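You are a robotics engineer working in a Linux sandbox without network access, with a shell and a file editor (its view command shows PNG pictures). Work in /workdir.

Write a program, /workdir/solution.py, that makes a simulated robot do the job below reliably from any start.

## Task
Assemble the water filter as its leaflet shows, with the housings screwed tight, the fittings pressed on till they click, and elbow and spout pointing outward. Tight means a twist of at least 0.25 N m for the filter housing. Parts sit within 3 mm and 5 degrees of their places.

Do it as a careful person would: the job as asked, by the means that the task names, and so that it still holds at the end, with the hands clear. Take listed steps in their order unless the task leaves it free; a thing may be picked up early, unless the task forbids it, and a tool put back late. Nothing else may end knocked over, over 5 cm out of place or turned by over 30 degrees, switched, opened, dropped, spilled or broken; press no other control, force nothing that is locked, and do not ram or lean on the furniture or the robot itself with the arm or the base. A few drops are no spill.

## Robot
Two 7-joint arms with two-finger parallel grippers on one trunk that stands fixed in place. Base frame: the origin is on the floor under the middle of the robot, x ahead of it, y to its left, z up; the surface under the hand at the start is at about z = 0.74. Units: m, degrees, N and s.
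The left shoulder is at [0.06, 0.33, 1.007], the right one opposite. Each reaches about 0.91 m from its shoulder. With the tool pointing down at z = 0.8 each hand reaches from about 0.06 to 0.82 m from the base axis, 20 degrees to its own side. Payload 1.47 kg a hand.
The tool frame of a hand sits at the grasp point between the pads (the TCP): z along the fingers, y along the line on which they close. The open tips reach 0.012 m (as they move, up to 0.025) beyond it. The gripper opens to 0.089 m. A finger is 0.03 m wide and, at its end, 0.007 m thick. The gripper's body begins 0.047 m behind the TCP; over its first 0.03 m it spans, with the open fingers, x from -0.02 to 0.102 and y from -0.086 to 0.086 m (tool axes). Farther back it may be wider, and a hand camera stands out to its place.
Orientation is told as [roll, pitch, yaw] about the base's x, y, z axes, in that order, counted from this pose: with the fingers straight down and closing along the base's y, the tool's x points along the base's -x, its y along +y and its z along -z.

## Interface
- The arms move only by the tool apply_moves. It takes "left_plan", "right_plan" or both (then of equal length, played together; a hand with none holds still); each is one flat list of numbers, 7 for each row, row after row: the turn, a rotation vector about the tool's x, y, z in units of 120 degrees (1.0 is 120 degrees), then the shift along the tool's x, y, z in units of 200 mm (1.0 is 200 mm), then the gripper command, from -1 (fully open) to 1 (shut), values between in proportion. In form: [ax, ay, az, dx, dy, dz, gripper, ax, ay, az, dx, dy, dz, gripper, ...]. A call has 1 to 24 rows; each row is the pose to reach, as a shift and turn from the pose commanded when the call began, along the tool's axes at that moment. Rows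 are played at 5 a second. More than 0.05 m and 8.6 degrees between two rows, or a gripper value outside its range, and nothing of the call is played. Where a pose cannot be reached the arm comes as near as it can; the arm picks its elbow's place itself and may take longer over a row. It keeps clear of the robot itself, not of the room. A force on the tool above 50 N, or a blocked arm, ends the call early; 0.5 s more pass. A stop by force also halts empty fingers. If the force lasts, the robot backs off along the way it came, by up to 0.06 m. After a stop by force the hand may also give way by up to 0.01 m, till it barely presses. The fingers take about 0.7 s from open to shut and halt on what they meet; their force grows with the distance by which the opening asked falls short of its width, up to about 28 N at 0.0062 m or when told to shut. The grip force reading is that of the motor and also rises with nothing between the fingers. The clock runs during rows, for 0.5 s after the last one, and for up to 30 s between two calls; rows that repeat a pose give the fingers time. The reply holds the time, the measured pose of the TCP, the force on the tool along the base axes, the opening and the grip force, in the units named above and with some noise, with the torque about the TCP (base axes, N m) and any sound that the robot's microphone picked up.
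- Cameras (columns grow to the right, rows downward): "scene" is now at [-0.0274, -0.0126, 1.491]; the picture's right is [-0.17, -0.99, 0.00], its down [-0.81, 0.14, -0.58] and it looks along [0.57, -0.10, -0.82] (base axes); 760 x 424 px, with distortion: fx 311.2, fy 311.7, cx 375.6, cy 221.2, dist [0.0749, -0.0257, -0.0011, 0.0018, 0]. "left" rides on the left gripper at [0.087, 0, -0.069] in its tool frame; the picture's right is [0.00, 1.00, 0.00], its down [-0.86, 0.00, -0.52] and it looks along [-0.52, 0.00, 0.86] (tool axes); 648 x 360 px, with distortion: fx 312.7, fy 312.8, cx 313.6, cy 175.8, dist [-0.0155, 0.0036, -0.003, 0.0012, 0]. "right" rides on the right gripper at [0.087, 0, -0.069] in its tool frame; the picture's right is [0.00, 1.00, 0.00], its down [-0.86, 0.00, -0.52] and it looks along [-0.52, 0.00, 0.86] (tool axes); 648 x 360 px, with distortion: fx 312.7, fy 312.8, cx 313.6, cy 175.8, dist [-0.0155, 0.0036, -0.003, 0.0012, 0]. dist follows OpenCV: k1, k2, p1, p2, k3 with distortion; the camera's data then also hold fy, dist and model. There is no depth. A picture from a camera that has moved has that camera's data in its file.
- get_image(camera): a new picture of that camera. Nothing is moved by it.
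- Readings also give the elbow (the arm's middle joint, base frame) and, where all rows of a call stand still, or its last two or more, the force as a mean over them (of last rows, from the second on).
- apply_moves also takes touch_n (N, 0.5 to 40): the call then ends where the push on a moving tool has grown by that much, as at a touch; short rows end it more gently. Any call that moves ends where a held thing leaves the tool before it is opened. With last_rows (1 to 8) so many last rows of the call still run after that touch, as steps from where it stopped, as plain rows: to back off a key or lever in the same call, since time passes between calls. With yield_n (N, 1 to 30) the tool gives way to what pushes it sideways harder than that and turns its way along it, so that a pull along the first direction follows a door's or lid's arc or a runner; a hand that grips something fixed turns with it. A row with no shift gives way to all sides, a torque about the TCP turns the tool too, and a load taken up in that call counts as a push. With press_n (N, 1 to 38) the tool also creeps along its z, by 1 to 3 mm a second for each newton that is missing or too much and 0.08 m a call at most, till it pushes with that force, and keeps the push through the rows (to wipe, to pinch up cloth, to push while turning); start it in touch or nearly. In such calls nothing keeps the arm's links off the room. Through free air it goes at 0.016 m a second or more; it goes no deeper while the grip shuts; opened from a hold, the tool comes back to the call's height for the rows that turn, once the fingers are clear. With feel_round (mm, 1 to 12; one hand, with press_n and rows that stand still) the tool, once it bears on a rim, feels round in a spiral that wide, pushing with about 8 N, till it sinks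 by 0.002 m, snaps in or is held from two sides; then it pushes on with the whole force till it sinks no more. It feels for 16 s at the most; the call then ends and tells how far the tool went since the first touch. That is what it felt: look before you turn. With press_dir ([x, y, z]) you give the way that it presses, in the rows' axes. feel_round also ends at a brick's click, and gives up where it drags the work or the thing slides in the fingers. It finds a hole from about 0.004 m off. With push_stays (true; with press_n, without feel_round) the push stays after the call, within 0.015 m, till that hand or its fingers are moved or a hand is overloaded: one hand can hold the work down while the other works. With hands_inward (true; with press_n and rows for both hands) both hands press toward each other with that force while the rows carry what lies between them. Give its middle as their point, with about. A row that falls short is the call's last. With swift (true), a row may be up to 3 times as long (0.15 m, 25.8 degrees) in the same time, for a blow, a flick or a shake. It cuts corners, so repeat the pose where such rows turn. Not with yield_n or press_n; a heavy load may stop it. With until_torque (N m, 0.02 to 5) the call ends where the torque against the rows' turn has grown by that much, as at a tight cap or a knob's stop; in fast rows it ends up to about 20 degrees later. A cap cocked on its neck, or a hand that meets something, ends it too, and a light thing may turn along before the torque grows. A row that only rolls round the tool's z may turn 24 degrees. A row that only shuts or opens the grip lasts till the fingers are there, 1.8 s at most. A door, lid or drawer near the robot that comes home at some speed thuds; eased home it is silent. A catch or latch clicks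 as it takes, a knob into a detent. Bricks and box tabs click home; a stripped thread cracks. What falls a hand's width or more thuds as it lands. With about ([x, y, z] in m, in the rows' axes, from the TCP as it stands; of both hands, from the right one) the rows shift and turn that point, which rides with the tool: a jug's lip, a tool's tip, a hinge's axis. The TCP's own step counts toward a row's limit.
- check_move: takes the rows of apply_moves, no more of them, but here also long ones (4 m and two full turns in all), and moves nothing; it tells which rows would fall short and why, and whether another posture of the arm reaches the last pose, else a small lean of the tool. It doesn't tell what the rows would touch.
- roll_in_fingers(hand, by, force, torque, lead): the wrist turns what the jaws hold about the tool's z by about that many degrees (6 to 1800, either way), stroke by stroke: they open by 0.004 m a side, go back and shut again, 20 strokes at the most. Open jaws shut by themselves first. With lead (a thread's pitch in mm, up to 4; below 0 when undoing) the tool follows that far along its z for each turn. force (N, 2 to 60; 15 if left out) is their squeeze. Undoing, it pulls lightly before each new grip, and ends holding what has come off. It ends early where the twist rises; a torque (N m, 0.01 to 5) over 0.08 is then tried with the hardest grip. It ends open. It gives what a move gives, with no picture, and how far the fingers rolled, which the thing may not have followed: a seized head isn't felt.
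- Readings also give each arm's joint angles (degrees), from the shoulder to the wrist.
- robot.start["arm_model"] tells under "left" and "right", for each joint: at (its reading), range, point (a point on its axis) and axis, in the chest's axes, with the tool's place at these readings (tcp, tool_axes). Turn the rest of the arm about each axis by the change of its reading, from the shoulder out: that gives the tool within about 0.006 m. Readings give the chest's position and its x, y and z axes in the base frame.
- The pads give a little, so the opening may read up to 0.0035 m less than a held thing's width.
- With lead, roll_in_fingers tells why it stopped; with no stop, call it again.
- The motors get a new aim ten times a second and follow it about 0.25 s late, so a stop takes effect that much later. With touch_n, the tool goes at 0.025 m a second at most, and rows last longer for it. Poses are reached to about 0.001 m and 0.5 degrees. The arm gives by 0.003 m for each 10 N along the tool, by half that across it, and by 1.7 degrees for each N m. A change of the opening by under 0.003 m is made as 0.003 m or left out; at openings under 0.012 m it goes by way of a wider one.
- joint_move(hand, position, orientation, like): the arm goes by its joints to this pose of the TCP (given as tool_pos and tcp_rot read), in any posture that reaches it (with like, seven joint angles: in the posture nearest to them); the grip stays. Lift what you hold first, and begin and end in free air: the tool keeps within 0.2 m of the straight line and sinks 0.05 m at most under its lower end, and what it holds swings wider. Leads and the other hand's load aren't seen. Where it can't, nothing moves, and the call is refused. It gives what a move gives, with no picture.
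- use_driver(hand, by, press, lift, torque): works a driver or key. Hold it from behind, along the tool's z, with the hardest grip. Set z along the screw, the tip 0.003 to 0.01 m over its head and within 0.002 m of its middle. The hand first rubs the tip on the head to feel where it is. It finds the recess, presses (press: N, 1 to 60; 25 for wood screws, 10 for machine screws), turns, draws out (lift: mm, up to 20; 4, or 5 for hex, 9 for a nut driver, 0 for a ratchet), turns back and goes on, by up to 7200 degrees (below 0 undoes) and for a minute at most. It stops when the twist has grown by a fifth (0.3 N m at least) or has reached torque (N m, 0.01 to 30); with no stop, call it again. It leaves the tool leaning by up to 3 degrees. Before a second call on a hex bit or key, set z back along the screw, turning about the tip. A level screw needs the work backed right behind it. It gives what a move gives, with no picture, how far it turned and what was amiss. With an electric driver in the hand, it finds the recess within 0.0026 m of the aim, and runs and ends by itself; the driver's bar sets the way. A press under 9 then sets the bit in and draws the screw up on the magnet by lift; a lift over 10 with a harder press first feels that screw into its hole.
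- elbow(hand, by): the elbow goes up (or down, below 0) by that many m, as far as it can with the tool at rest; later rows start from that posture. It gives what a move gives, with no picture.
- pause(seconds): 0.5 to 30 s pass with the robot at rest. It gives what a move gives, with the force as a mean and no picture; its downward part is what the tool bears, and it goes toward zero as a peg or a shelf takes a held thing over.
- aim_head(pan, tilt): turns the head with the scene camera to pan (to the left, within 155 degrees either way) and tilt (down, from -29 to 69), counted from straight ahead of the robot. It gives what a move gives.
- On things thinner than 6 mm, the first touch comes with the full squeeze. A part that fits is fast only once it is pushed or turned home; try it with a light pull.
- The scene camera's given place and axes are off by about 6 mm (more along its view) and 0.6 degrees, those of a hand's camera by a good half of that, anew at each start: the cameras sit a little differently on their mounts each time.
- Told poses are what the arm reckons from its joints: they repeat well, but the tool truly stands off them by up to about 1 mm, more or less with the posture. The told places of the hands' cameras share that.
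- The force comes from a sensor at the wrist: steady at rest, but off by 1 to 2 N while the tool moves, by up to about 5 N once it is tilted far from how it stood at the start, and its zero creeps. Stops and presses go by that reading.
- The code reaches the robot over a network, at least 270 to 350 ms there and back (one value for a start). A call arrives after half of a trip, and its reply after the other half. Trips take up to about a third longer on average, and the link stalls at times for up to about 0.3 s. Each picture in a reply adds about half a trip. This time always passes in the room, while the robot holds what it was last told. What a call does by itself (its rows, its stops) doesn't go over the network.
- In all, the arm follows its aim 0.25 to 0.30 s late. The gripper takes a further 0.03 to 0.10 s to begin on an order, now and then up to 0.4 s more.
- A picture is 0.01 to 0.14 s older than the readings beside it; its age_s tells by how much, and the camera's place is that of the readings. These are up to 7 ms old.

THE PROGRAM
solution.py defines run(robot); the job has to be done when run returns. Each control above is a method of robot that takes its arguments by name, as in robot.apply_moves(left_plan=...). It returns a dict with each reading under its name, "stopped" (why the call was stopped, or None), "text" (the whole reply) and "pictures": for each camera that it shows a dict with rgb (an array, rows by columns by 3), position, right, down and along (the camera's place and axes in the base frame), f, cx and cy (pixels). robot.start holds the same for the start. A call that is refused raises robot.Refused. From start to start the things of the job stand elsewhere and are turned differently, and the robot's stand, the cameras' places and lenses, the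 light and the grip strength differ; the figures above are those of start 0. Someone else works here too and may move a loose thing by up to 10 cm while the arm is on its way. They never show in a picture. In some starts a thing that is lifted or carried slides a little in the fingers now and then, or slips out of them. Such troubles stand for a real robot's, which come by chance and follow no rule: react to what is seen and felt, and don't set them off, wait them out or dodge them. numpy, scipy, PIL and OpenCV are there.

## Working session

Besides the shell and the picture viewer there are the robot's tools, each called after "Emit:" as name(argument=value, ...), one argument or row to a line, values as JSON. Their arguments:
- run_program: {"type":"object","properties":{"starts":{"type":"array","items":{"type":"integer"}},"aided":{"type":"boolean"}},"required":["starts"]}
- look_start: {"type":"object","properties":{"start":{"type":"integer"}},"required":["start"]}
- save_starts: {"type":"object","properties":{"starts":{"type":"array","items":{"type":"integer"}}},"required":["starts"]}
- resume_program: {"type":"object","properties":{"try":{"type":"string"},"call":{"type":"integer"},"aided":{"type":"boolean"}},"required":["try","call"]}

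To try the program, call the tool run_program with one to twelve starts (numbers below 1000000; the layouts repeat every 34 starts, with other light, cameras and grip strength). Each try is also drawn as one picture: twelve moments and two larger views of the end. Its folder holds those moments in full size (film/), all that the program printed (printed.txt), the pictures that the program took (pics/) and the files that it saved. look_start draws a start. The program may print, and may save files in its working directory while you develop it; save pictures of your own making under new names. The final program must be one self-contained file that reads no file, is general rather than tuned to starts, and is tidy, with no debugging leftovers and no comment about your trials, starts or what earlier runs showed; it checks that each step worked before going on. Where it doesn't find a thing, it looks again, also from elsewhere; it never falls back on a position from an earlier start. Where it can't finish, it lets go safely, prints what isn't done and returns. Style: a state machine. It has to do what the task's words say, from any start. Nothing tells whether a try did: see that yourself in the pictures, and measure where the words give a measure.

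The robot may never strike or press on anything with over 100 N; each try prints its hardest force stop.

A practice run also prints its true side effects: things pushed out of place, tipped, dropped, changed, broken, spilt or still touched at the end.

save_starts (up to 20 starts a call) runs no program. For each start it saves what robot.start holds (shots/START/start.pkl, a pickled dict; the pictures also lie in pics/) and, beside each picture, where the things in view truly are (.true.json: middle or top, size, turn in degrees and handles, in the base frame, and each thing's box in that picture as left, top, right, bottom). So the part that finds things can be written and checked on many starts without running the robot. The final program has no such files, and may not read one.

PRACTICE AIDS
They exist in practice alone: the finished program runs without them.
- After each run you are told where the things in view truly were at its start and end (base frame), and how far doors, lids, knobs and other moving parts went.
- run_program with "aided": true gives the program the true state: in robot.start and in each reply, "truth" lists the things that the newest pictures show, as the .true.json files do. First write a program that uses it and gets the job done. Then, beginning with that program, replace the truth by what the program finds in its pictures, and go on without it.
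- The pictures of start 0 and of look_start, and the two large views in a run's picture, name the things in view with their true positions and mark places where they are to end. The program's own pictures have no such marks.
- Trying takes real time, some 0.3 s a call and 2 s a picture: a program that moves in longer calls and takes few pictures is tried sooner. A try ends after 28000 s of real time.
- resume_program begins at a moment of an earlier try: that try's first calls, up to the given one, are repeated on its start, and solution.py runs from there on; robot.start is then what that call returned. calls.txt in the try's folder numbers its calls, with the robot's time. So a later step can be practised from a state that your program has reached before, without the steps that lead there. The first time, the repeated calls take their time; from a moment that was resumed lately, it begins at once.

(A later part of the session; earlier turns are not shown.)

```bash
cd /workdir && sed -n 270,520p src/80_job.py
```

```text
        self.mind_grip()
        self.foreman.barred.pop()
        return self.carry

    def carry(self):
        self.travel(self.task.arm, self.task.plan.place.joints)
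        self.mind_grip()
        return self.align

    def sight(self, on_base):
        """Looks how the part lies in the hand and where its goal, given on the base, really is."""
        arm, task = self.arm, self.task
        view = arm.look()
        self.mind_grip()
        in_hand, has_slid = self.scene.sight_held(view, arm.pose, self.as_taken)
        if in_hand is not None:
            self.in_hand, self.as_taken = in_hand, in_hand if has_slid else self.as_taken
        task.body.pose = arm.pose @ self.in_hand
        if task.step:
            task.goal = self.see_base(view, task.step, task.body) @ on_base
            if in_hand is None:
                raise Mishap(f"the {task.body.kind} is not seen in the fingers as it was taken")

    def align(self):
        """Lowers the part stop by stop, and by sight brings it exactly over its goal."""
        arm, task = self.arm, self.task
        self.way_out = arm.pose
        on_base = task.step and inverse(self.scene.base.pose) @ task.goal
        for number, height in enumerate(task.stops):
            if number and not arm.feel(self.tool_at(height), 5):
                raise Mishap(f"the {task.body.kind} met something over its seat")
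            for _ in range(3):
                self.sight(on_base)
                if not within(self.tool_at(height), arm.pose, 14, 10):
                    raise Mishap(f"the {task.body.kind} has shifted in the fingers")
                settled = within(self.tool_at(height), arm.pose, 2.5, 2)
                arm.move(self.tool_at(height))
                if settled:
                    break
        arm.rest()
        self.idle_force, arm.clicked = arm.force, False
        return self.hook if task.step and task.body.kind == "ring" else self.insert

    def hook(self):
        """Lowers a ring till the fingers touch the collar, and draws its dipped side against the
        collar's wall, so that the gripped side falls clear."""
        arm, task = self.arm, self.task
        arm.feel(self.tool_at(12), 3, 1.6)
        self.mind_grip()
        if not 14 < self.height() < task.slack + 3:
            raise Mishap(f"the ring stops {self.height():.0f} mm over its place")
        arm.feel(frame(origin=RING_DRAW * unit(task.goal[:3, 1] * (1, 1, 0)) + 0.3 * Z) @ arm.pose, 3)
        return self.release

    def insert(self):
        """Lowers the part until it bears, and feels for the way in if that is too soon."""
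        arm, task = self.arm, self.task
        if arm.feel(self.tool_at(-3), 4, 1.6 if task.step else 5):
            arm.feel(self.tool_at(-9 if task.step else -25), 4)
        if task.step and self.height() > task.slack + 4:
            arm.push_down(10, 4, feel_round=4)
        self.mind_grip()
        if task.step and not -6 < self.height() < task.slack + 4:
            raise Mishap(f"the {task.body.kind} stops {self.height():.0f} mm over its place")
        return self.press if task.step and task.body.kind in FITTINGS else self.release

    def press(self):
        """Presses a fitting on until it clicks.  With no click heard, a light pull tells."""
        arm = self.arm
        for force in (18, 26, 34):
            if not arm.clicked:
                arm.push_down(force, 10)
        if not arm.clicked:
            arm.unload(self.idle_force)
            if arm.feel(raised(arm.pose, 6), 5):
                raise Mishap(f"the {self.task.body.kind} did not click on")
        self.secured.add(self.task.body)
        return self.release

    def release(self):
        """Lets go and draws back."""
        arm, task = self.arm, self.task
        arm.unload(self.idle_force)
        self.scene.held, task.body.pose = None, task.goal
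        task.body.freedom = FLAT if abs(task.goal[2, 2]) > 0.99 else FREE
        if task.step:
            self.note_seated(task.step, task.body)
        arm.set_opening(round(max(task.plan.grasp.width, arm.width) + LET_GO))
        self.way_out = backed(arm.pose, HOVER)
        arm.move(self.way_out)
        return self.check

    def tamp(self):
        """Pushes down a ring that is caught on its collar."""
        arm, task = self.task.arm, self.task
        arm.set_opening(TAMP_OPENING)
        self.travel(arm, task.plan.place.joints)
        on_base, self.way_out, self.views = inverse(self.scene.base.pose) @ task.plan.place.tool, arm.pose, []
        tool = self.see_base(arm.look(), task.step) @ on_base
        arm.move(raised(tool, 25))
        arm.feel(tool, 9, 1.6)
        arm.move(raised(tool, HOVER))
        self.note_seated(task.step, task.body)
        return self.check

    def check(self):
        """Looks whether the part has stayed where it was put."""
        task, view = self.task, self.arm.look()
        self.way_out = None
        if task.step:
            self.see_base(view, task.step, task.body)
        body, goal, centre = task.body, task.body.pose, task.body.centre
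        seen = self.scene.confirm(body, view, FREE if task.step else body.freedom * (1, 1, 0.25, 0.3, 0.3, 1))
        stayed = norm(body.centre - centre) < 4 and angle_between(body.pose[:3, 2], goal[:3, 2]) < 8
        if body not in self.secured and not (seen and stayed):
            self.lose(body)
            raise Mishap(f"the {body.kind} is not seen where it was put")
        if task.step:
            self.note_seated(task.step, body)
        return self.decide

    # ---- Screwing a housing tight

    def straddle(self):
        """Brings the open fingers down on both sides of a housing's band."""
        step = next(filter(self.is_seated, self.open_steps()))
        housing, self.views = self.seated[step], []
        strokes, arm = min(((Planner(self.scene, arm).best_strokes(housing), arm) for arm in self.arms
                            if span(arm, housing.centre) < 860), key=lambda pair: pair[0].cost, default=(NO_MOVE, None))
        if not np.isfinite(strokes.cost):
            return self.give_up
        grip = frame(origin=-housing.pose[:3, 3]) @ strokes.tool
        arm.set_opening(SCREW_OPENING)
        self.travel(arm, arm.chain.descend(backed(strokes.tool, 40)[None], strokes.joints)[0][0])
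        self.see_base(arm.look(), step)
        self.screwing = Screwing(step, frame(origin=housing.pose[:3, 3]), grip, strokes.angle)
        tool = self.screwing.foot @ grip
        self.way_out = backed(tool, 40)
        arm.move(self.way_out)
        if not arm.feel(tool, 5) and not within(arm.pose, tool, 3, 3):
            raise Mishap("the hand met something on its way to the housing")
        return self.stroke

    def seize(self):
        """Shuts the fingers on the housing's band."""
        self.screwing.strokes += 1
        self.arm.set_opening(0)
        trouble = ("is not between the fingers" if abs(self.arm.width - 56) > 3.5 else
                   "turns without getting tight" if self.screwing.turned > 2400 or self.screwing.strokes > 100 else None)
        if trouble:
            self.arm.set_opening(SCREW_OPENING)
            self.lose(self.seated[self.screwing.step])
            raise Mishap(f"the housing {trouble}")

    def wind(self, angles, **options):
        """Turns the gripped housing clockwise down its thread.  False if it was stopped."""
        arm, screwing, before = self.arm, self.screwing, self.arm.pose
        room = max(0, screwing.foot[2, 3] - TABLE - screwing.step.seat[2, 3] + THREAD_DEPTH)
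        way = shift(z=-np.minimum(THREAD_PITCH * angles / 360, room)) @ turn(Z, -angles)
        unhindered = arm.follow(screwing.foot @ way @ inverse(screwing.foot) @ before, **options)
        motion = arm.pose @ inverse(before)
        angle = 90 - heading(motion @ turn(Z, 90))
        band = point_of(motion @ screwing.foot, (0, 0, 105))
        screwing.foot = shift(*band[:2], screwing.foot[2, 3] - min(THREAD_PITCH * angle / 360, room))
        screwing.turned += angle
        return unhindered

    def turn_back(self):
        """Opens the fingers and takes them round to the start of a stroke."""
        arm, screwing = self.arm, self.screwing
        arm.set_opening(SCREW_OPENING)
        angle = 90 - heading(arm.pose @ inverse(screwing.grip) @ turn(Z, 90))
        arm.follow(screwing.foot @ turn(Z, np.linspace(-angle, 0, 2 + int(abs(angle) / 8))[1:]) @ screwing.grip)

    def stroke(self):
        """Turns the housing by one stroke of the wrist, or until it resists."""
        self.seize()
        unhindered = self.wind(np.arange(7.5, self.screwing.stroke + 1, 7.5), until_torque=SNUG)
        self.turn_back()
        return self.stroke if unhindered else self.tighten

    def tighten(self):
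        """Turns the housing on in small steps, and reads the twist after each with the hand at rest."""
        arm, screwing, twists = self.arm, self.screwing, [0.0]
        arm.rest()
        idle = arm.twist_about(screwing.foot[:3, 3])
        self.seize()
        while twists[-1] < TIGHT and len(twists) < 16:
            self.wind(np.full(2, 2.0))
            twists.append(arm.twist_about(screwing.foot[:3, 3]) - idle)
        if max(twists) > TIGHT_ENOUGH and twists[-1] > SNUG:
            return self.withdraw
        self.turn_back()
        return self.tighten if twists[-1] > SNUG else self.stroke

    def withdraw(self):
        """Lets go of a tight housing and notes where the base has come to stand."""
        arm, step = self.arm, self.screwing.step
        self.secured.add(self.seated[step])
        self.note_seated(step, self.seated[step], THREAD_DEPTH)
        arm.set_opening(SCREW_OPENING)
        self.way_out = backed(arm.pose, 40)
        arm.move(self.way_out)
        self.see_base(arm.look(), step)
        return self.decide

    # ---- Trouble, and the end

    def recover(self):
        """Gets the hand into free air after a mishap, and notes if it has lost its part."""
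        arm, held = self.arm, self.scene and self.scene.held
        arm.rest(1.5)
        if held and arm.width < EMPTY_WIDTH:
            self.scene.held, held.pose = None, arm.pose @ self.in_hand
            self.lose(held)
            self.scene.hints[held.kind] = [np.r_[held.centre[:2], TABLE + 30]]
        elif not held and arm.opening == 0 and arm.width > EMPTY_WIDTH:
            arm.set_opening(min(FULL_OPENING, round(arm.width + LET_GO)))
        if self.way_out is not None:
            way_out, self.way_out = self.way_out, None
            arm.move(way_out)
        return self.decide if self.scene else self.survey

    def lay_down(self):
        """Lowers the held part gently just where it is, and lets go."""
        arm, held = self.task.arm, self.scene.held
        arm.feel(raised(arm.pose, TABLE - arm.pose[2, 3]), 4)
        arm.set_opening(min(FULL_OPENING, round(arm.width + LET_GO)))
        self.scene.held, held.pose, self.way_out = None, arm.pose @ self.in_hand, backed(arm.pose, HOVER)
        self.lose(held)
        arm.move(self.way_out)
        return self.decide

    def give_up(self):
        return self.lay_down if self.scene.held else self.finish

    def finish(self):
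        """Takes both hands clear of the work."""
        for arm in (self.arm, self.arm.other):
            if np.abs(arm.joints - arm.parked).max() > 25:
                self.travel(arm, arm.parked)

    def report(self):
        undone = [f"{step.kind} (stage {step.stage})" for step in STEPS if not self.is_done(step)]
        print("Not done: " + ", ".join(undone) if undone else "The filter is assembled.")


def run(robot):
    job = Job(robot)
    job.run(job.survey)
```

```bash
cd /workdir && cat src/50_sight.py
```

```text
# --------------------------------------------------------------------------------------------
# Finding things: a search over coloured regions, then a fit to the edges
# --------------------------------------------------------------------------------------------

PAINTS = ["elsewhere", "wood", "teal", "paper", "chrome", "glass", "white", "black", "grey", "orange", "red", "green", "blue"]
REST_TILTS = {"ring": (0,), "plug": (0, 42, 126, 180), "gauge": (0, 66, 90, 180), "knob": (0, 90, 180), "spout": (90,)}
SIDED = ("elbow", "spout", *FURNISHINGS)
FACING = ("leaflet", "ring board", "spout board")
CARTRIDGES = ("sediment", "carbon", "resin")
TWO_ENDED = ("ring", *CARTRIDGES)
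TWO_FACED = {"base": 2, "knob": 0, "plug": 0, "housing": 0}  # easily mistaken for themselves, turned about this axis


def nudged(poses, steps, pivots):
    """Poses shifted and turned about pivots by steps of (x, y, z, rotation vector)."""
    return frame(origin=pivots + steps[..., :3]) @ spin(steps[..., 3:]) @ frame(origin=-pivots) @ poses


def find_table(views):
    """The near right and far left corners of the wooden top."""
    xs, ys = np.arange(100, 1400, 5), np.arange(-1100, 1000, 5)
    floor, votes = grid(xs, ys, [TABLE]), 0
    for view in views:
        pixels = view.project(floor)
        wood = view.likeness["wood"] > np.maximum(view.likeliest - 0.1, 1)
        seen = view.shows(pixels) & ~view.fingers.hides(view.eye, floor) & (norm(floor - view.eye) < 1000)
        votes = votes + seen * np.where(view.look_up(wood, pixels), 1, -0.7)
    wood = ndimage.binary_opening(votes.reshape(len(xs), len(ys)) > 0.9, iterations=2)
    patches, _ = ndimage.label(ndimage.binary_dilation(wood, iterations=2))
    wood &= patches == np.argmax(np.bincount(patches[wood]))
    rows, columns = np.flatnonzero(wood.sum(1) > 12), np.flatnonzero(wood.sum(0) > 12)
    return np.array([[xs[rows[0]], ys[columns[0]]], [xs[rows[-1]], ys[columns[-1]]]], float)


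def drawing(view, body, grow=0):
    """A body as the view would show it, in numbers of PAINTS."""
    def layer(solid):
        return max(solid.half) < 100, -norm(point_of(body.pose, solid.pose[:3, 3]) - view.eye)

    drawn = np.zeros(view.rgb.shape[:2], np.uint8)
    for solid in sorted(body.solids, key=layer):
        view.paint(drawn, moved(body.pose, hull(solid)), PAINTS.index(solid.colour), grow * (solid.colour != "teal"))
        if body.kind == "ring":
            view.paint(drawn, moved(body.pose @ solid.pose, circle(24) * (solid.bore - 1.5 * grow)), 0)
    return drawn


class Evidence:
    """How strongly the pixels of a view speak for each colour, beyond what known things explain."""

    def __init__(self, view, table, bodies):
        self.view, self.maps = view, {}
        self.expected = np.zeros(view.rgb.shape[:2], np.uint8)
        view.paint(self.expected, grid(np.linspace(*table[:, 0], 30), np.linspace(*table[:, 1], 30), [TABLE]), 1)
        for body in sorted(bodies, key=lambda body: (body.kind not in FURNISHINGS, -norm(body.centre - view.eye))):
            drawn = drawing(view, body, 2)
            np.copyto(self.expected, drawn, where=drawn > 0)
        self.cover = self.expected > PAINTS.index("teal")
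        self.blind = drawing(view, view.fingers, 3) > 0

    def likeness(self, colour):
        known = self.view.likeness
        if colour == "glass":
            return np.max([known["glass on teal"], known["glass on wood"], known["blue"]], 0).astype(np.float32)
        return known["white" if colour == "paper" else colour].astype(np.float32)

    def background(self):
        """The log-likelihood of each pixel if it shows what is expected there."""
        if "background" not in self.maps:
            anything = self.view.likeliest
            loose = {"elsewhere": 0.3, "paper": 1.5, "chrome": 0, "glass": 0}
            layers = [anything - loose[name] if name in loose else self.likeness(name) for name in PAINTS]
            for name in ("paper", "white"):
                layers[PAINTS.index(name)] = np.maximum(self.likeness("white"), anything - 1.5)
            self.maps["background"] = np.take_along_axis(np.array(layers), self.expected[None], 0)[0]
        return self.maps["background"]

    def of(self, colour):
        """A map from -1 (this colour is not here) to 1 (it is here, and nothing known explains it)."""
        if colour not in self.maps:
            if colour == "chrome":
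                odds = np.where((self.expected == 0) | self.cover, 0, np.clip(3 - self.background(), -0.4, 2))
            else:
                odds = self.likeness(colour) - np.maximum(self.background(), self.view.likeliest - 2.5)
            odds = np.clip(odds / 2.5, np.where(self.cover, -0.2, -0.5 if colour == "paper" else -1), 1)
            odds = cv2.GaussianBlur(np.where(self.blind, 0, odds).astype(np.float32), (0, 0), 0.8)
            odds[[0, -1]], odds[:, [0, -1]] = 0, 0
            self.maps[colour] = odds
        return self.maps[colour]


def probes(body, count):
    """Points spread over the outside of a body, by colour."""
    spread = {}
    for solid in (solid for solid in body.solids if solid.half[0] * max(solid.half) > 25):
        points = skin(solid, body.reach / 14)
        spread.setdefault(solid.colour, []).append(points[body.gap(moved(body.pose, points)) > -0.05])
    spread = {colour: np.vstack(points) for colour, points in spread.items()}
    total = sum(np.sqrt(len(points)) for points in spread.values())
    return {colour: points[np.random.default_rng(0).permutation(len(points))[:int(count * np.sqrt(len(points)) / total)]]
            for colour, points in spread.items()}


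def region_score(points, poses, evidence):
    """For each pose, the mean evidence under the probe points, summed over the views."""
    score = np.zeros(len(poses))
    for colour, local in points.items():
        placed = moved(poses, local).astype(np.float32)
        for item in evidence:
            score += item.view.look_up(item.of(colour), item.view.project(placed)).sum(1)
    return score / sum(map(len, points.values()))


def coloured_places(body, evidence, table, count):
    """Clouds of points in space at which the views agree on a body's main colour, best first."""
    step, colour = 5.0, body.solids[0].colour
    corner = np.r_[table[0] - 30, TABLE + 3]
    size = np.int32(np.r_[np.minimum(table[1], (1050, 800)) + 30 - corner[:2], 165] / step)
    votes, seen = np.zeros((2, *size[::-1]), np.float32)
    for item in evidence:
        lens = item.view.camera.matrix @ inverse(item.view.pose)[:3]
        layers = np.dstack([item.of(colour), np.float32(~item.blind)])
        for level in range(size[2]):
            plane = lens @ np.transpose([(step, 0, 0, 0), (0, step, 0, 0), (*(corner + level * step * Z), 1)])
            warped = cv2.warpPerspective(layers, plane, size[:2], flags=cv2.INTER_LINEAR | cv2.WARP_INVERSE_MAP)
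            warped[np.add.outer(plane[2, 1] * np.arange(size[1]), plane[2, 0] * np.arange(size[0])) + plane[2, 2] < 30] = 0
            votes[level] += warped[..., 0]
            seen[level] += warped[..., 1]
    agreement = (votes / (seen + 1.5)).T * (seen.T > 1.5)
    blur = np.sort(body.solids[0].half)[1] / 2.5 / step
    density, places = ndimage.gaussian_filter(np.maximum(agreement, 0) ** 2, blur, mode="constant"), []
    cells = np.argwhere(agreement > 0.1)
    while len(places) < count and len(cells):
        distance = norm(cells - cells[np.argmax(density[tuple(cells.T)])]) * step
        cloud = cells[distance < 0.8 * body.reach]
        cloud = cloud[agreement[tuple(cloud.T)] > 0.6 * agreement[tuple(cloud.T)].max()]
        places.append(corner + step * cloud)
        cells = cells[distance > max(body.reach * 0.9, 30)]
    return places


def guesses(body, spots, rng, count):
    """Random poses of a body that put its first solid on one of the spots."""
    rotation = turn(Z, rng.uniform(-1, 1, count) * (35 if body.kind in FACING else 180))
    if body.kind in FURNISHINGS:
        return frame(rotation[:, :3, :3], rng.choice(spots, count))
    resting = rng.choice(REST_TILTS.get(body.kind, (0, 90, 90)), count)
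    lean = np.where(rng.random(count) < 0.7, resting, np.degrees(np.arccos(rng.uniform(-1, 1, count))))
    roll = np.where(rng.random(count) < 0.6, rng.choice((-90, 90), count), rng.uniform(0, 360, count))
    rotation = (rotation @ turn(Y, lean) @ turn(Z, roll))[:, :3, :3]
    anchors = rng.choice(skin(body.solids[0], body.reach / 10), count)
    return frame(rotation, rng.choice(spots, count) - np.einsum("nij,nj->ni", rotation, anchors))


def distinct(body, poses, scores, count, apart):
    """The best of some poses that differ from each other in place or bearing."""
    marks = moved(poses, body.middle + body.reach * np.array([Z, -Z, X if body.kind in SIDED else 0 * X]))
    chosen, left = [], np.argsort(-scores)
    while len(left) and len(chosen) < count:
        chosen.append(left[0])
        left = left[norm(marks[left] - marks[left[0]]).max(1) > apart]
    return poses[chosen], scores[chosen]


def climb(body, poses, evidence, rng, points=90, start=0.25, end=0.012, tries=24):
    """Lets each pose wander toward better agreement with the coloured regions."""
    points = probes(body, points)
    scale = (FLAT if body.kind in FURNISHINGS else FREE) * np.repeat([body.reach, 57], 3)
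    for size in np.geomspace(start, end, 14):
        steps = rng.normal(size=(len(poses), tries, 6)) * scale * size * (rng.random((len(poses), tries, 6)) < 0.6)
        steps[:, 0] = 0
        trials = nudged(poses[:, None], steps, point_of(poses, body.middle)[:, None])
        lowest = moved(trials, np.vstack(list(points.values())))[..., 2].min(-1) - TABLE
        scores = region_score(points, trials.reshape(-1, 4, 4), evidence).reshape(lowest.shape)
        scores -= 0.1 * np.maximum(-1 - lowest, 0) + 0.005 * np.maximum(lowest - 16, 0)
        if body.kind in FACING:
            scores -= np.abs(heading(trials)) > 35
        poses, scores = trials[np.arange(len(poses)), scores.argmax(1)], scores.max(1)
    return poses, scores


def outline_in_view(body, view, others):
    """The points of a body's outline that a view shows, their pixels and directions in the picture,
    and the zoom: close up, where a pixel is finer than the shapes are known, several count as one."""
    eye, grain = point_of(inverse(body.pose), view.eye), norm(body.centre - view.eye) / view.camera.matrix[0, 0]
    zoom = max(1, 0.65 / grain)
    pieces = [outline(solid, eye, 4 * grain * zoom) for solid in body.solids]
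    local, ways = (np.vstack(part) for part in zip(*pieces))
    points = moved(body.pose, local)
    pixels = view.project(points)
    along = view.project(moved(body.pose, local + ways)) - pixels
    keep = view.shows(pixels, 4) & (norm(along) > 0.1) & (points[:, 2] > TABLE - 1)
    sight = unit(body.centre - view.eye)
    nearby = [other for other in others if norm(np.cross(sight, other.centre - view.eye)) < other.reach + 1.3 * body.reach]
    for other in (body, view.fingers, *nearby):
        keep[keep] = ~other.hides(view.eye, points[keep])
    return local[keep], pixels[keep], unit(along[keep]), zoom


def edge_profiles(body, view, others, span):
    """The visible outline points of a body, their pixels and normals in the picture, and the
    strength of the edges found along these normals, in steps of half a pixel."""
    local, pixels, along, zoom = outline_in_view(body, view, others)
    if len(local) == 0:
        return None
    normals = along[:, ::-1] * (1, -1)
    line = pixels[:, None] + normals[:, None] * zoom * np.arange(-span - 1, span + 1.1, 0.5)[:, None]
    tones = sum(cv2.remap(view.smooth, (line + aside * along[:, None]).astype(np.float32), None, cv2.INTER_LINEAR,
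                          borderMode=cv2.BORDER_REPLICATE) for aside in (-1.2, 0, 1.2)) / 3
    return local, pixels, normals / zoom, norm(tones[:, 3:-1] - tones[:, 1:-3])


def nearest_edges(strength, expected):
    """The offset of the edge next to the expected one in each profile, and the trust it deserves."""
    rows, offsets = np.arange(len(strength)), (np.arange(strength.shape[1]) - strength.shape[1] // 2) / 2
    peaks = (strength[:, 1:-1] >= strength[:, :-2]) & (strength[:, 1:-1] > strength[:, 2:])
    column = np.argmax(peaks * strength[:, 1:-1] * np.exp(-((offsets[1:-1] - expected[:, None]) / 1.6) ** 2), 1) + 1
    before, top, after = (strength[rows, column + i] for i in (-1, 0, 1))
    between = np.clip(0.25 * (after - before) / np.maximum(2 * top - before - after, 1e-6), -0.5, 0.5)
    return offsets[column] + between, peaks[rows, column - 1] * top ** 2 / (top ** 2 + 0.35 ** 2)


def step_to_edges(slope, target, weight, values):
    """The robust least-squares step of some values, which are counted in spreads about zero."""
    step = np.zeros(len(values))
    for scale in (2.0, 1.0, 0.6, 0.6):
        robust = weight / (1 + ((slope @ step - target) / scale) ** 2)
        step = np.linalg.solve(slope.T @ (slope * robust[:, None]) + np.eye(len(values)), slope.T @ (robust * target) - values)
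    return step


def fit_edges(body, views, others, spread, spans, pivot=None, weight=150):
    """Moves a body, by about `spread` along and about the axes of a pivot frame, until its outline
    lies on the edges in the views.  Returns the share of the outline that found an edge."""
    pivot = frame(origin=body.centre) if pivot is None else pivot
    start, axes, rng = body.pose, pivot[:3, :3], np.random.default_rng(0)
    values, support = np.zeros(6), 0.0

    def pose_at(values):
        return nudged(start, ((values * spread).reshape(values.shape[:-1] + (2, 3)) @ axes.T).reshape(values.shape), pivot[:3, 3])

    for span in spans:
        strengths, slopes = [], []
        for view in views:
            found = edge_profiles(body, view, others, span)
            if found:
                local, pixels, normals, strength = found
                shifted = view.project(moved(pose_at(values + 0.01 * np.eye(6)), local))
                slopes.append(np.sum((shifted - pixels) * normals, -1).T / 0.01)
                strengths.append(strength)
        if sum(map(len, strengths)) < 12:
            return 0.0
        strength, slope, step = np.vstack(strengths), np.vstack(slopes), np.zeros(6)
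        if span > 3:
            some = rng.permutation(len(slope))[:700]
            merit = np.pad(strength / (strength + 0.5), ((0, 0), (1, 1)), constant_values=0.2)
            for size in np.geomspace(1, 0.04, 10):
                trials = step + size * rng.normal(size=(300, 6)) * (np.arange(300) > 0)[:, None]
                columns = np.clip(np.rint(2 * (trials @ slope[some].T + span)) + 1, 0, merit.shape[1] - 1).astype(int)
                step = trials[np.argmax(merit[some, columns].mean(1) - 0.002 * np.sum((values + trials) ** 2, 1))]
        target, trust = nearest_edges(strength, slope @ step)
        step += step_to_edges(slope, target - slope @ step, trust * min(1, weight / len(slope)), values + step)
        values = values + step
        body.pose, support = pose_at(values), np.mean(trust * (np.abs(slope @ step - target) < 0.9))
    return support


def refine_mounts(cameras, views, bodies):
    """Corrects the cameras' mounts and the bodies' poses together, so that all outlines fit."""
    blocks, nudges = len(cameras) + len(bodies), 0.01 * np.eye(6)
    spreads = [body.freedom * (3, 3, 3, 3, 3, 3) for body in bodies]
    for span in (3, 3, 2):
        slopes, targets, weights = [], [], []
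        for (number, body), view in itertools.product(enumerate(bodies), views):
            found = edge_profiles(body, view, [other for other in bodies if other is not body], span)
            if found:
                local, pixels, normals, strength = found
                by_body = nudged(body.pose, nudges * spreads[number], body.centre)
                by_mount = view.pose @ inverse(view.told @ mount_from(view.camera.errors + nudges)) @ body.pose
                slope = np.zeros((len(local), blocks, 6))
                for block, poses in ((number, by_body), (len(bodies) + cameras.index(view.camera), by_mount)):
                    slope[:, block] = np.sum((view.project(moved(poses, local)) - pixels) * normals, -1).T / 0.01
                target, trust = nearest_edges(strength, np.zeros(len(local)))
                slopes.append(slope.reshape(len(local), -1))
                targets.append(target)
                weights.append(trust * min(1, 60 / len(local)))
        values = np.r_[np.zeros(6 * len(bodies)), *(camera.errors for camera in cameras)]
        steps = step_to_edges(np.vstack(slopes), np.concatenate(targets), np.concatenate(weights), values).reshape(-1, 6)
        for body, step, spread in zip(bodies, steps, spreads):
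            body.pose = nudged(body.pose, step * spread, body.centre)
        for camera, step in zip(cameras, steps[len(bodies):]):
            camera.errors = camera.errors + step


def colour_match(body, evidence):
    """How well the colours inside a body's outline suit it: the mean evidence, and its sum over
    the views with the area counted in squares of the body's reach."""
    total, area = 0.0, 1e-3
    for item in evidence:
        drawn = drawing(item.view, body)
        scale = (item.view.camera.matrix[0, 0] * body.reach / norm(body.centre - item.view.eye)) ** 2
        for colour in {solid.colour for solid in body.solids}:
            total += item.of(colour)[drawn == PAINTS.index(colour)].sum() / scale
        area += np.count_nonzero(drawn[~item.blind]) / scale
    return total / area, total


def ground_under(points, bodies):
    """The height of the table, the boards or the base under each point."""
    sky = points.mean(0) + 1e6 * Z
    tops = [sky[2] - ray_entry(solid, body.pose, sky, unit(points - sky))
            for body in bodies if body.kind in FURNISHINGS[1:] for solid in body.solids]
    return np.max([np.full(len(points), TABLE), *tops], 0)


def stood_up(body, end, others):
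    """The body exactly on end, with its axis up or down, or None if nothing is there to carry it."""
    pose = turned_about(body.pose, swing(body.pose[:3, 2], end * Z), point_of(body.pose, body.solids[0].pose[:3, 3]))
    points = moved(pose, body.skin)
    rises = np.round(ground_under(points, others) - points[:, 2], 1)
    rises, votes = np.unique(rises[(np.abs(rises) < 8) & body.faces(-end)], return_counts=True)
    return body.at(raised(pose, rises[np.argmax(votes)]), FLAT) if len(rises) else None


Sighting = namedtuple("Sighting", "merit match support body")


def sighting(body, evidence, others, spans=(5, 3, 2)):
    """Fits a body to the edges and tells how well it then agrees with the views."""
    spread = (6, 6, 6, 2, 2, 2) if body.kind in FURNISHINGS else np.repeat([3, np.clip(200 / body.reach, 4, 10)], 3)
    support = fit_edges(body, [item.view for item in evidence], others, body.freedom * spread, spans)
    match, total = colour_match(body, evidence)
    sunk = max(0, TABLE - 1.5 - body.bottom) if body.kind not in FURNISHINGS else 0
    merit = (total / len(evidence) + 0.3) * support ** 1.5 * (1 if body.freedom[2] else 1.15) / (1 + 0.15 * sunk)
    return Sighting(merit, match, support, body)


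def best_sighting(shape, poses, evidence, others):
    """The best fit that starts from one of these poses, from the same turned over, or on end."""
    def best(bodies, count=1, spans=(5, 3, 2)):
        return sorted((sighting(body, evidence, others, spans) for body in bodies if body), key=lambda one: -one.merit)[:count]

    kind = shape.kind
    found = best([shape.at(pose) for pose in poses], 3, (10, 5, 3) if kind in FURNISHINGS else (5, 3))
    first = found[0].body
    again = [one.body for one in found]
    if kind in TWO_FACED:
        again.append(shape.at(turned_about(first.pose, turn(first.pose[:3, TWO_FACED[kind]], 180), first.centre)))
    if kind not in FURNISHINGS:
        again += [stood_up(first, end, others) for end in (1, -1) if end > 0 or kind not in TWO_ENDED]
    return best(again)[0]


def clearness(view, body, others):
    """How well a view shows the place of a body: 1 for a free view from 400 mm."""
    marks = body.centre + 0.5 * body.reach * np.array([X, -X, Y, -Y, Z])
    framed = view.shows(view.project(marks)) & ~view.fingers.hides(view.eye, marks)
    hidden = np.any([other.hides(view.eye, marks) for other in others] or [False], 0)
    return np.mean(framed * np.where(hidden, 0.3, 1)) * (400 / max(norm(body.centre - view.eye), 330)) ** 2


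def coverage(body, views, others):
    return sum(clearness(view, body, others) for view in views)


def best_views(evidence, body, others, count=5):
    worth = np.array([clearness(item.view, body, others) for item in evidence])
    return [evidence[number] for number in np.argsort(-worth)[:count] if worth[number] > 0.1]


def search_furnishing(body, evidence, table, known):
    """The likeliest sighting of one of the large things."""
    rng = np.random.default_rng(0)
    poses = guesses(body, grid(np.arange(table[0, 0], 1050, 10), np.arange(*table[:, 1], 10), [TABLE]), rng, 5000)
    poses, _ = distinct(body, poses, region_score(probes(body, 40), poses, evidence), 40, 0.5 * body.reach)
    poses, _ = distinct(body, *climb(body, poses, evidence, rng), 6, 0.5 * body.reach)
    return best_sighting(body, climb(body, poses, evidence, rng, 900, 0.08, 0.005, 12)[0], evidence, known)


def search_place(kind, spots, evidence, known):
    """The likeliest sighting of a part at a cloud of points that have its colour."""
    rng, body = np.random.default_rng(0), Body(kind, np.eye(4))
    body.pose = frame(origin=spots.mean(0) - body.middle)
    evidence = best_views(evidence, body, known)
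    if not evidence:
        return Sighting(0, 0, 0, body)
    poses = guesses(body, spots, rng, 2500)
    poses, _ = distinct(body, poses, region_score(probes(body, 40), poses, evidence), 40, 0.4 * body.reach)
    poses, _ = distinct(body, *climb(body, poses, evidence, rng), 10, 0.3 * body.reach)
    return best_sighting(body, poses, evidence, known)


def search_holder(board, evidence, known):
    """The likeliest sighting of the spout standing in its holder."""
    body = Body("spout", board.pose @ SPOUT_HOLDER)
    evidence = best_views(evidence, body, [], 6)
    poses = body.pose @ turn(Z, np.arange(0, 360, 3))
    poses, _ = distinct(body, poses, region_score(probes(body, 300), poses, evidence), 5, 15)
    return max((sighting(Body("spout", pose, freedom=np.array([0.5, 0.5, 0.05, 0.3, 0.3, 1])), evidence, known)
                for pose in poses), key=lambda one: one.merit)
```

```bash
cd /workdir && cat dev/t3.py dev/lg.py dev/load.py dev/ed.py; ls dev runs /tmp/noroute* 
```

```text
# offline feasibility on the surveyed layouts
exec(open('/workdir/dev/load.py').read())
class FakeRobot:
    def __init__(s,start): s.start=start
def load(f):
    s=pickle.load(open(f,'rb'))['start']; d=pickle.load(open(f[:-4]+'_ref.pkl','rb'))
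    sc=Scene(d['table']); sc.bodies=[Body(k,p,freedom=fr) for k,p,fr in d['bodies']]
    arms=[Arm(FakeRobot(s),k) for k in ('left','right')]; arms[0].other,arms[1].other=arms[::-1]
    for a in arms: a.joints=a.parked
    return sc,arms
def diag(sc,arms,F,st):
    seat=F.seat(st); print('  DIAG',st.kind,'seat',seat[:3,3],[int(span(a,seat[:3,3])) for a in arms])
    G=grasps_of(st.kind)
    for a in arms:
        P=Planner(sc,a); d={}
        for g in G[::2][::max(1,len(G)//300)]:
            m=P.best_place(None,g,F.seat_goals(st),a.joints)
            if np.isfinite(m.cost): k=(int(g.width),int(round(180-tilt(m.tool)))); d[k]=min(d.get(k,99),float(round(m.cost,1)))
        print('     place',a.side,d)
    for b in sc.loose():
      if b.kind==st.kind:
        print('    body',b.centre,'tilt %.0f'%tilt(b.pose),'covered',F.is_covered(b),[int(span(a,b.centre)) for a in arms],'near',[(o.kind,int(o.gap(b.centre))) for o in sc.bodies if o is not b and o.gap(b.centre)<70])
        sp=np.eye(4)[None] if b.kind in SIDED else turn(Z,np.degrees(np.arctan2(b.pose[2,1],b.pose[2,0]))+np.arange(0,360,30))
        GG=G[::max(1,len(G)//400)|1]; T=(b.pose@sp)[None]@np.array([g.tool for g in GG])[:,None]; I=np.argwhere((T[...,2,2]<-0.4)&(np.abs(T[...,2,1])<0.55))
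        for a in arms:
            c,j=Planner(sc,a).rate_picks(b,T[I[:,0],I[:,1]],np.array([GG[i].width for i in I[:,0]]),np.array([GG[i].opening for i in I[:,0]])); d={}
            for (i,_),cc in zip(I,c):
                if np.isfinite(cc): k=(int(GG[i].width),int(round(180-tilt(GG[i].tool)))); d[k]=min(d.get(k,99),float(round(cc,1)))
            print('      pick',a.side,d)
def dry(sc,arms):
    F=Foreman(sc,arms); out=[]; todo=list(STEPS)
    def go(a,q,load=None):
        if np.abs(a.other.joints-a.other.parked).max()>25 and q is not a.parked: go(a.other,a.other.parked)
        sp=hand_balls(40) if load is None else np.vstack([hand_balls(40),load])
        for room in (35,20,8):
            r=Planner(sc,a).route(q,sp,room,load is not None)
            if r is not None: break
        if r is None: out.append('NOROUTE'); pickle.dump((sc.table,[(b.kind,b.pose) for b in sc.without()],a.side,a.joints,q,sp,load is not None),open('/tmp/noroute%d.pkl'%np.random.randint(1000),'wb'))
        elif room<35: out.append('room%d'%room)
        elif len(r)>1: out.append('+'*(len(r)-1))
        a.joints=q
    while todo:
        t=time.time()
        st=max([s for s in todo if s.stage==todo[0].stage],key=lambda s:min(span(a,F.seat(s)[:3,3]) for a in arms))
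        k=F.task_for(st)
        if not k:
            if os.environ.get('DIAG'): diag(sc,arms,F,st)
            out.append(st.kind[:4]+':XXX'); todo.remove(st); b=[b for b in sc.loose() if b.kind==st.kind][0]; sc.mount(b,st.seat); continue
        p=k.plan; txt='%s%s:%s%.1f/%d/%d'%('' if k.step else '>>',k.body.kind[:4],k.arm.side[0],p.cost,180-tilt(p.pick.tool),180-tilt(p.place.tool))
        dt=time.time()-t
        go(k.arm,p.pick.joints); k.arm.joints=k.arm.chain.descend(raised(p.pick.tool,LIFT)[None],p.pick.joints)[0][0]
        sc.held=k.body; go(k.arm,p.place.joints,load_balls(k.body.kind,inverse(p.grasp.tool))); sc.held=None
        k.arm.joints=k.arm.chain.descend(backed(p.place.tool,HOVER)[None],p.place.joints)[0][0]
        k.body.pose=k.goal
        if k.step:
            sc.mount(k.body,st.seat); todo.remove(st)
            if st.kind=='housing':
                s=min((Planner(sc,a).best_strokes(k.body) for a in arms),key=lambda s:s.cost)
                txt+='[%.1f/%d/%d]'%(s.cost,180-tilt(s.tool),s.angle) if s.angle else '[XXX]'
        else: txt+='^%d'%tilt(k.goal)
        out.append(txt+('(%.0fs)'%dt if dt>4 else ''))
    return out
if __name__=='__main__' and sys.argv[0].endswith('t3.py'):
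  for f in surveys()[int(sys.argv[1])::2]:
    if len(sys.argv)>2 and str(sid(f)) not in sys.argv[2:]: continue
    sc,arms=load(f); t0=time.time()
    print(sid(f),' '.join(dry(sc,arms)),'%.0fs'%(time.time()-t0),flush=True)
# helpers to look into a run's dev.pkl
exec(open('/workdir/dev/load.py').read())
_w=open('/workdir/dev/wrap.py').read()
exec(_w[:_w.index('def _patch')])
class FakeRobot:
    class Refused(Exception): pass
    def __init__(s,start): s.start=start
def rundir(r): return sorted(glob.glob('/workdir/runs/*%s*'%r))[-1]
def getrun(r): return pickle.load(open(rundir(r)+'/dev.pkl','rb'))
def callmap(D):
    out=[];c=0
    for i,(n,kw,q) in enumerate(D['log']):
        if isinstance(q,dict) and n!='start': c+=1
        out.append(c)
    return out
def show(D,a,b,side=None):
    cm=callmap(D)
    for i,(n,kw,q) in enumerate(D['log']):
        if a<=cm[i]<=b:
            if not isinstance(q,dict): print(cm[i],n,'REFUSED',q); continue
            s=side or kw.get('hand') or kw.get('camera') or ('left' if 'left_plan' in kw else 'right' if 'right_plan' in kw else last); last=s
            if n=='get_image': print(cm[i],'image log',i); continue
            rows=np.reshape(kw[s+'_plan'],(-1,7)) if s+'_plan' in kw else None
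            print(cm[i],n[:5],'%.0fs'%q['time_s'],s[0],'' if rows is None else '%dr d%s g%.2f'%(len(rows),rows[-1,3:6]*200,rows[-1,6]),{k:v for k,v in kw.items() if k in('touch_n','press_n','until_torque')} or '',np.array(q[s+'_tool_pos'])*1000,np.array(q[s+'_tcp_rot']),'F',np.array(q[s+'_contact_force']),'w%.1f gf%.0f'%(1000*q[s+'_grip_width'],q[s+'_grasp_force']),(q.get('stopped') or '')[-30:])
def pic(D,i):
    p=list(D['log'][i][2]['pictures'].values())[0]; return cv2.imdecode(p['rgb'],1)
def picat(D,c):
    cm=callmap(D); return [i for i in range(len(cm)) if cm[i]>=c and D['log'][i][0]=='get_image'][0]
def job_at(D,k,views=False):
    return unsnap(D['snaps'][k][3],FakeRobot(D['log'][0][2]),D['log'] if views else None)
def view_at(D,job,i):
    side,p=list(D['log'][i][2]['pictures'].items())[0]; p=dict(p,rgb=cv2.imdecode(p['rgb'],1)); arm=[a for a in job.arms if a.side==side][0]
    q=D['log'][i-1][2]; v=View(arm.camera,p,1000*q[side+'_grip_width']); v.weigh_colours(); return v
import glob,pickle,time,os,sys
import numpy as np
np.set_printoptions(precision=1,suppress=True,linewidth=170)
for _f in sorted(glob.glob('/workdir/src/[0-9]*.py')): exec(compile(open(_f).read(),_f,'exec'))
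KIND={'filter base':'base','sealing ring':'ring','sediment cartridge':'sediment','carbon cartridge':'carbon','resin cartridge':'resin','cartridge plug':'plug','filter housing':'housing','inlet elbow':'elbow','pressure gauge':'gauge','flow knob':'knob','filter spout':'spout'}
def surveys(): return sorted(glob.glob('/workdir/runs/*/survey.pkl'),key=lambda f:int(f.split('start')[1].split('/')[0]))
def sid(f): return int(f.split('start')[1].split('/')[0])
def load_survey(f,cal=True):
    d=pickle.load(open(f,'rb')); s=d['start']
    cams={k:Camera(s['pictures'][k]) for k in ('left','right')}
    views=[View(cams[k],s['pictures'][k],1000*s[k+'_grip_width']) for k in cams]
    views+=[View(cams[k],p['pictures'][k],1000*r[k+'_grip_width']) for k,r,p in d['views']]
    if cal:
        c=f[:-4]+'_cal.pkl'
        if not os.path.exists(c): calibrate(list(cams.values()),views); pickle.dump({k:v.errors for k,v in cams.items()},open(c,'wb'))
        for k,m in pickle.load(open(c,'rb')).items(): cams[k].errors=m
    return s,cams,views
def truth_bodies(truth):
    out=[]
    for t in truth:
        k=KIND.get(t['name'])
        if not k: continue
        b=Body(k,np.eye(4)); R=turn(Z,t['yaw'])@turn(Y,t['tilt'] if t['tilt']>8 else 0)
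        b.pose=frame(origin=1000*np.array(t['centre']))@R@frame(origin=-b.middle); b.t=t; out.append(b)
    return out
def save_img(imgs,cols,name='/workdir/view/a.png',scale=1):
    imgs=[cv2.resize(np.ascontiguousarray(i),None,fx=scale,fy=scale,interpolation=cv2.INTER_AREA if scale<1 else cv2.INTER_LINEAR) if scale!=1 else i for i in imgs]
    h=max(i.shape[0] for i in imgs); w=max(i.shape[1] for i in imgs); rows=-(-len(imgs)//cols); M=np.zeros((rows*h,cols*w,3),np.uint8)
    for n,i in enumerate(imgs):
        if i.ndim==2: i=np.dstack([i]*3)
        M[n//cols*h:n//cols*h+i.shape[0],n%cols*w:n%cols*w+i.shape[1]]=np.clip(i,0,255)
    cv2.imwrite(name,M[:,:,::-1])
def prep(f):
    s,cams,views=load_survey(f)
    for c in cams.values(): find_wood(c,views)
    for v in views: v.weigh_colours()
    return s,cams,views
def draw(view,bodies,img=None,sc=1):
    img=cv2.resize(view.rgb,None,fx=sc,fy=sc,interpolation=cv2.INTER_CUBIC) if img is None else img
    for b in bodies:
        eye=point_of(inverse(b.pose),view.eye)
        P=moved(b.pose,np.vstack([outline(s,eye,3)[0] for s in b.solids]))
        keep=~b.hides(view.eye,P)&~view.fingers.hides(view.eye,P)
        for u in (view.project(P[keep])+0.5)*sc-0.5:
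            if abs(u).max()<5000: cv2.circle(img,(int(round(u[0])),int(round(u[1]))),1 if sc>2 else 0,(255,0,255),-1)
    return img
def crops(views,centre,reach,bodies=(),n=6,size=160):
    c=[]
    for v in views:
        u=v.project(centre[None])[0]
        if v.shows(u,5) and not v.fingers.hides(v.eye,centre[None])[0]: c.append((norm(centre-v.eye),v,u))
    out=[]
    for d,v,u in sorted(c,key=lambda c:c[0])[:n]:
        k=size/(2.4*reach*312/d); M=np.array([[k,0,size/2-k*u[0]],[0,k,size/2-k*u[1]]])
        im=cv2.warpAffine(v.rgb,M,(size,size),flags=cv2.INTER_CUBIC)
        for b in bodies:
            eye=point_of(inverse(b.pose),v.eye); P=moved(b.pose,np.vstack([outline(s,eye,b.reach/7)[0] for s in b.solids])); P=P[~b.hides(v.eye,P)]
            for w in v.project(P)*k+M[:,2]:
                if abs(w).max()<5000: cv2.circle(im,(int(round(w[0])),int(round(w[1]))),1,(255,0,255),-1)
        out.append(im)
    return out+[np.zeros((size,size,3),np.uint8)]*(n-len(out))
def sub(path, old, new, count=1):
    path='/workdir/'+path if not path.startswith('/') else path
    s=open(path).read()
    assert s.count(old)>=1, (path, old[:60])
    assert count!=1 or s.count(old)==1, (path, old[:60], s.count(old))
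    open(path,'w').write(s.replace(old,new))
def between(path,a,b,new):
    path='/workdir/'+path if not path.startswith('/') else path
    s=open(path).read(); i=s.index(a); j=s.index(b,i) if b else len(s)
    open(path,'w').write(s[:i]+new+s[j:])
/tmp/noroute339.pkl
/tmp/noroute568.pkl
/tmp/noroute947.pkl

dev:
ba.py
ba2.py
build.sh
cam.py
colours.pkl
colours.py
dump.py
e1.py
e10.py
e11.py
e2.py
e3.py
e4.py
e5.py
e6.py
e7.py
e8.py
e9.py
ed.py
eng0.py
kin.py
lg.py
lib0.py
lib1.py
lib2.py
load.py
m1.py
m2.py
m3.py
m4.py
mk.sh
mont.py
ortho.py
ref.py
shapefit.py
sheet.py
src_v1
src_v2
survey_prog.py
t1.py
t1.sh
t2.py
t3.py
truth.py
vs.pkl
vs0.pkl
wrap.py

runs:
002_start1
004_start0
005_start0
006_start31
007_start31
008_start31
008_start65
009_start65
010_start31
011_start31
012_start31
013_start31
014_start65
015_start34
015_start35
015_start36
015_start37
015_start38
015_start39
015_start40
015_start41
015_start42
015_start43
015_start44
015_start45
016_start31
016_start34
016_start38
016_start43
017_start31
018_start31
019_start31
019_start65
019_start99
```

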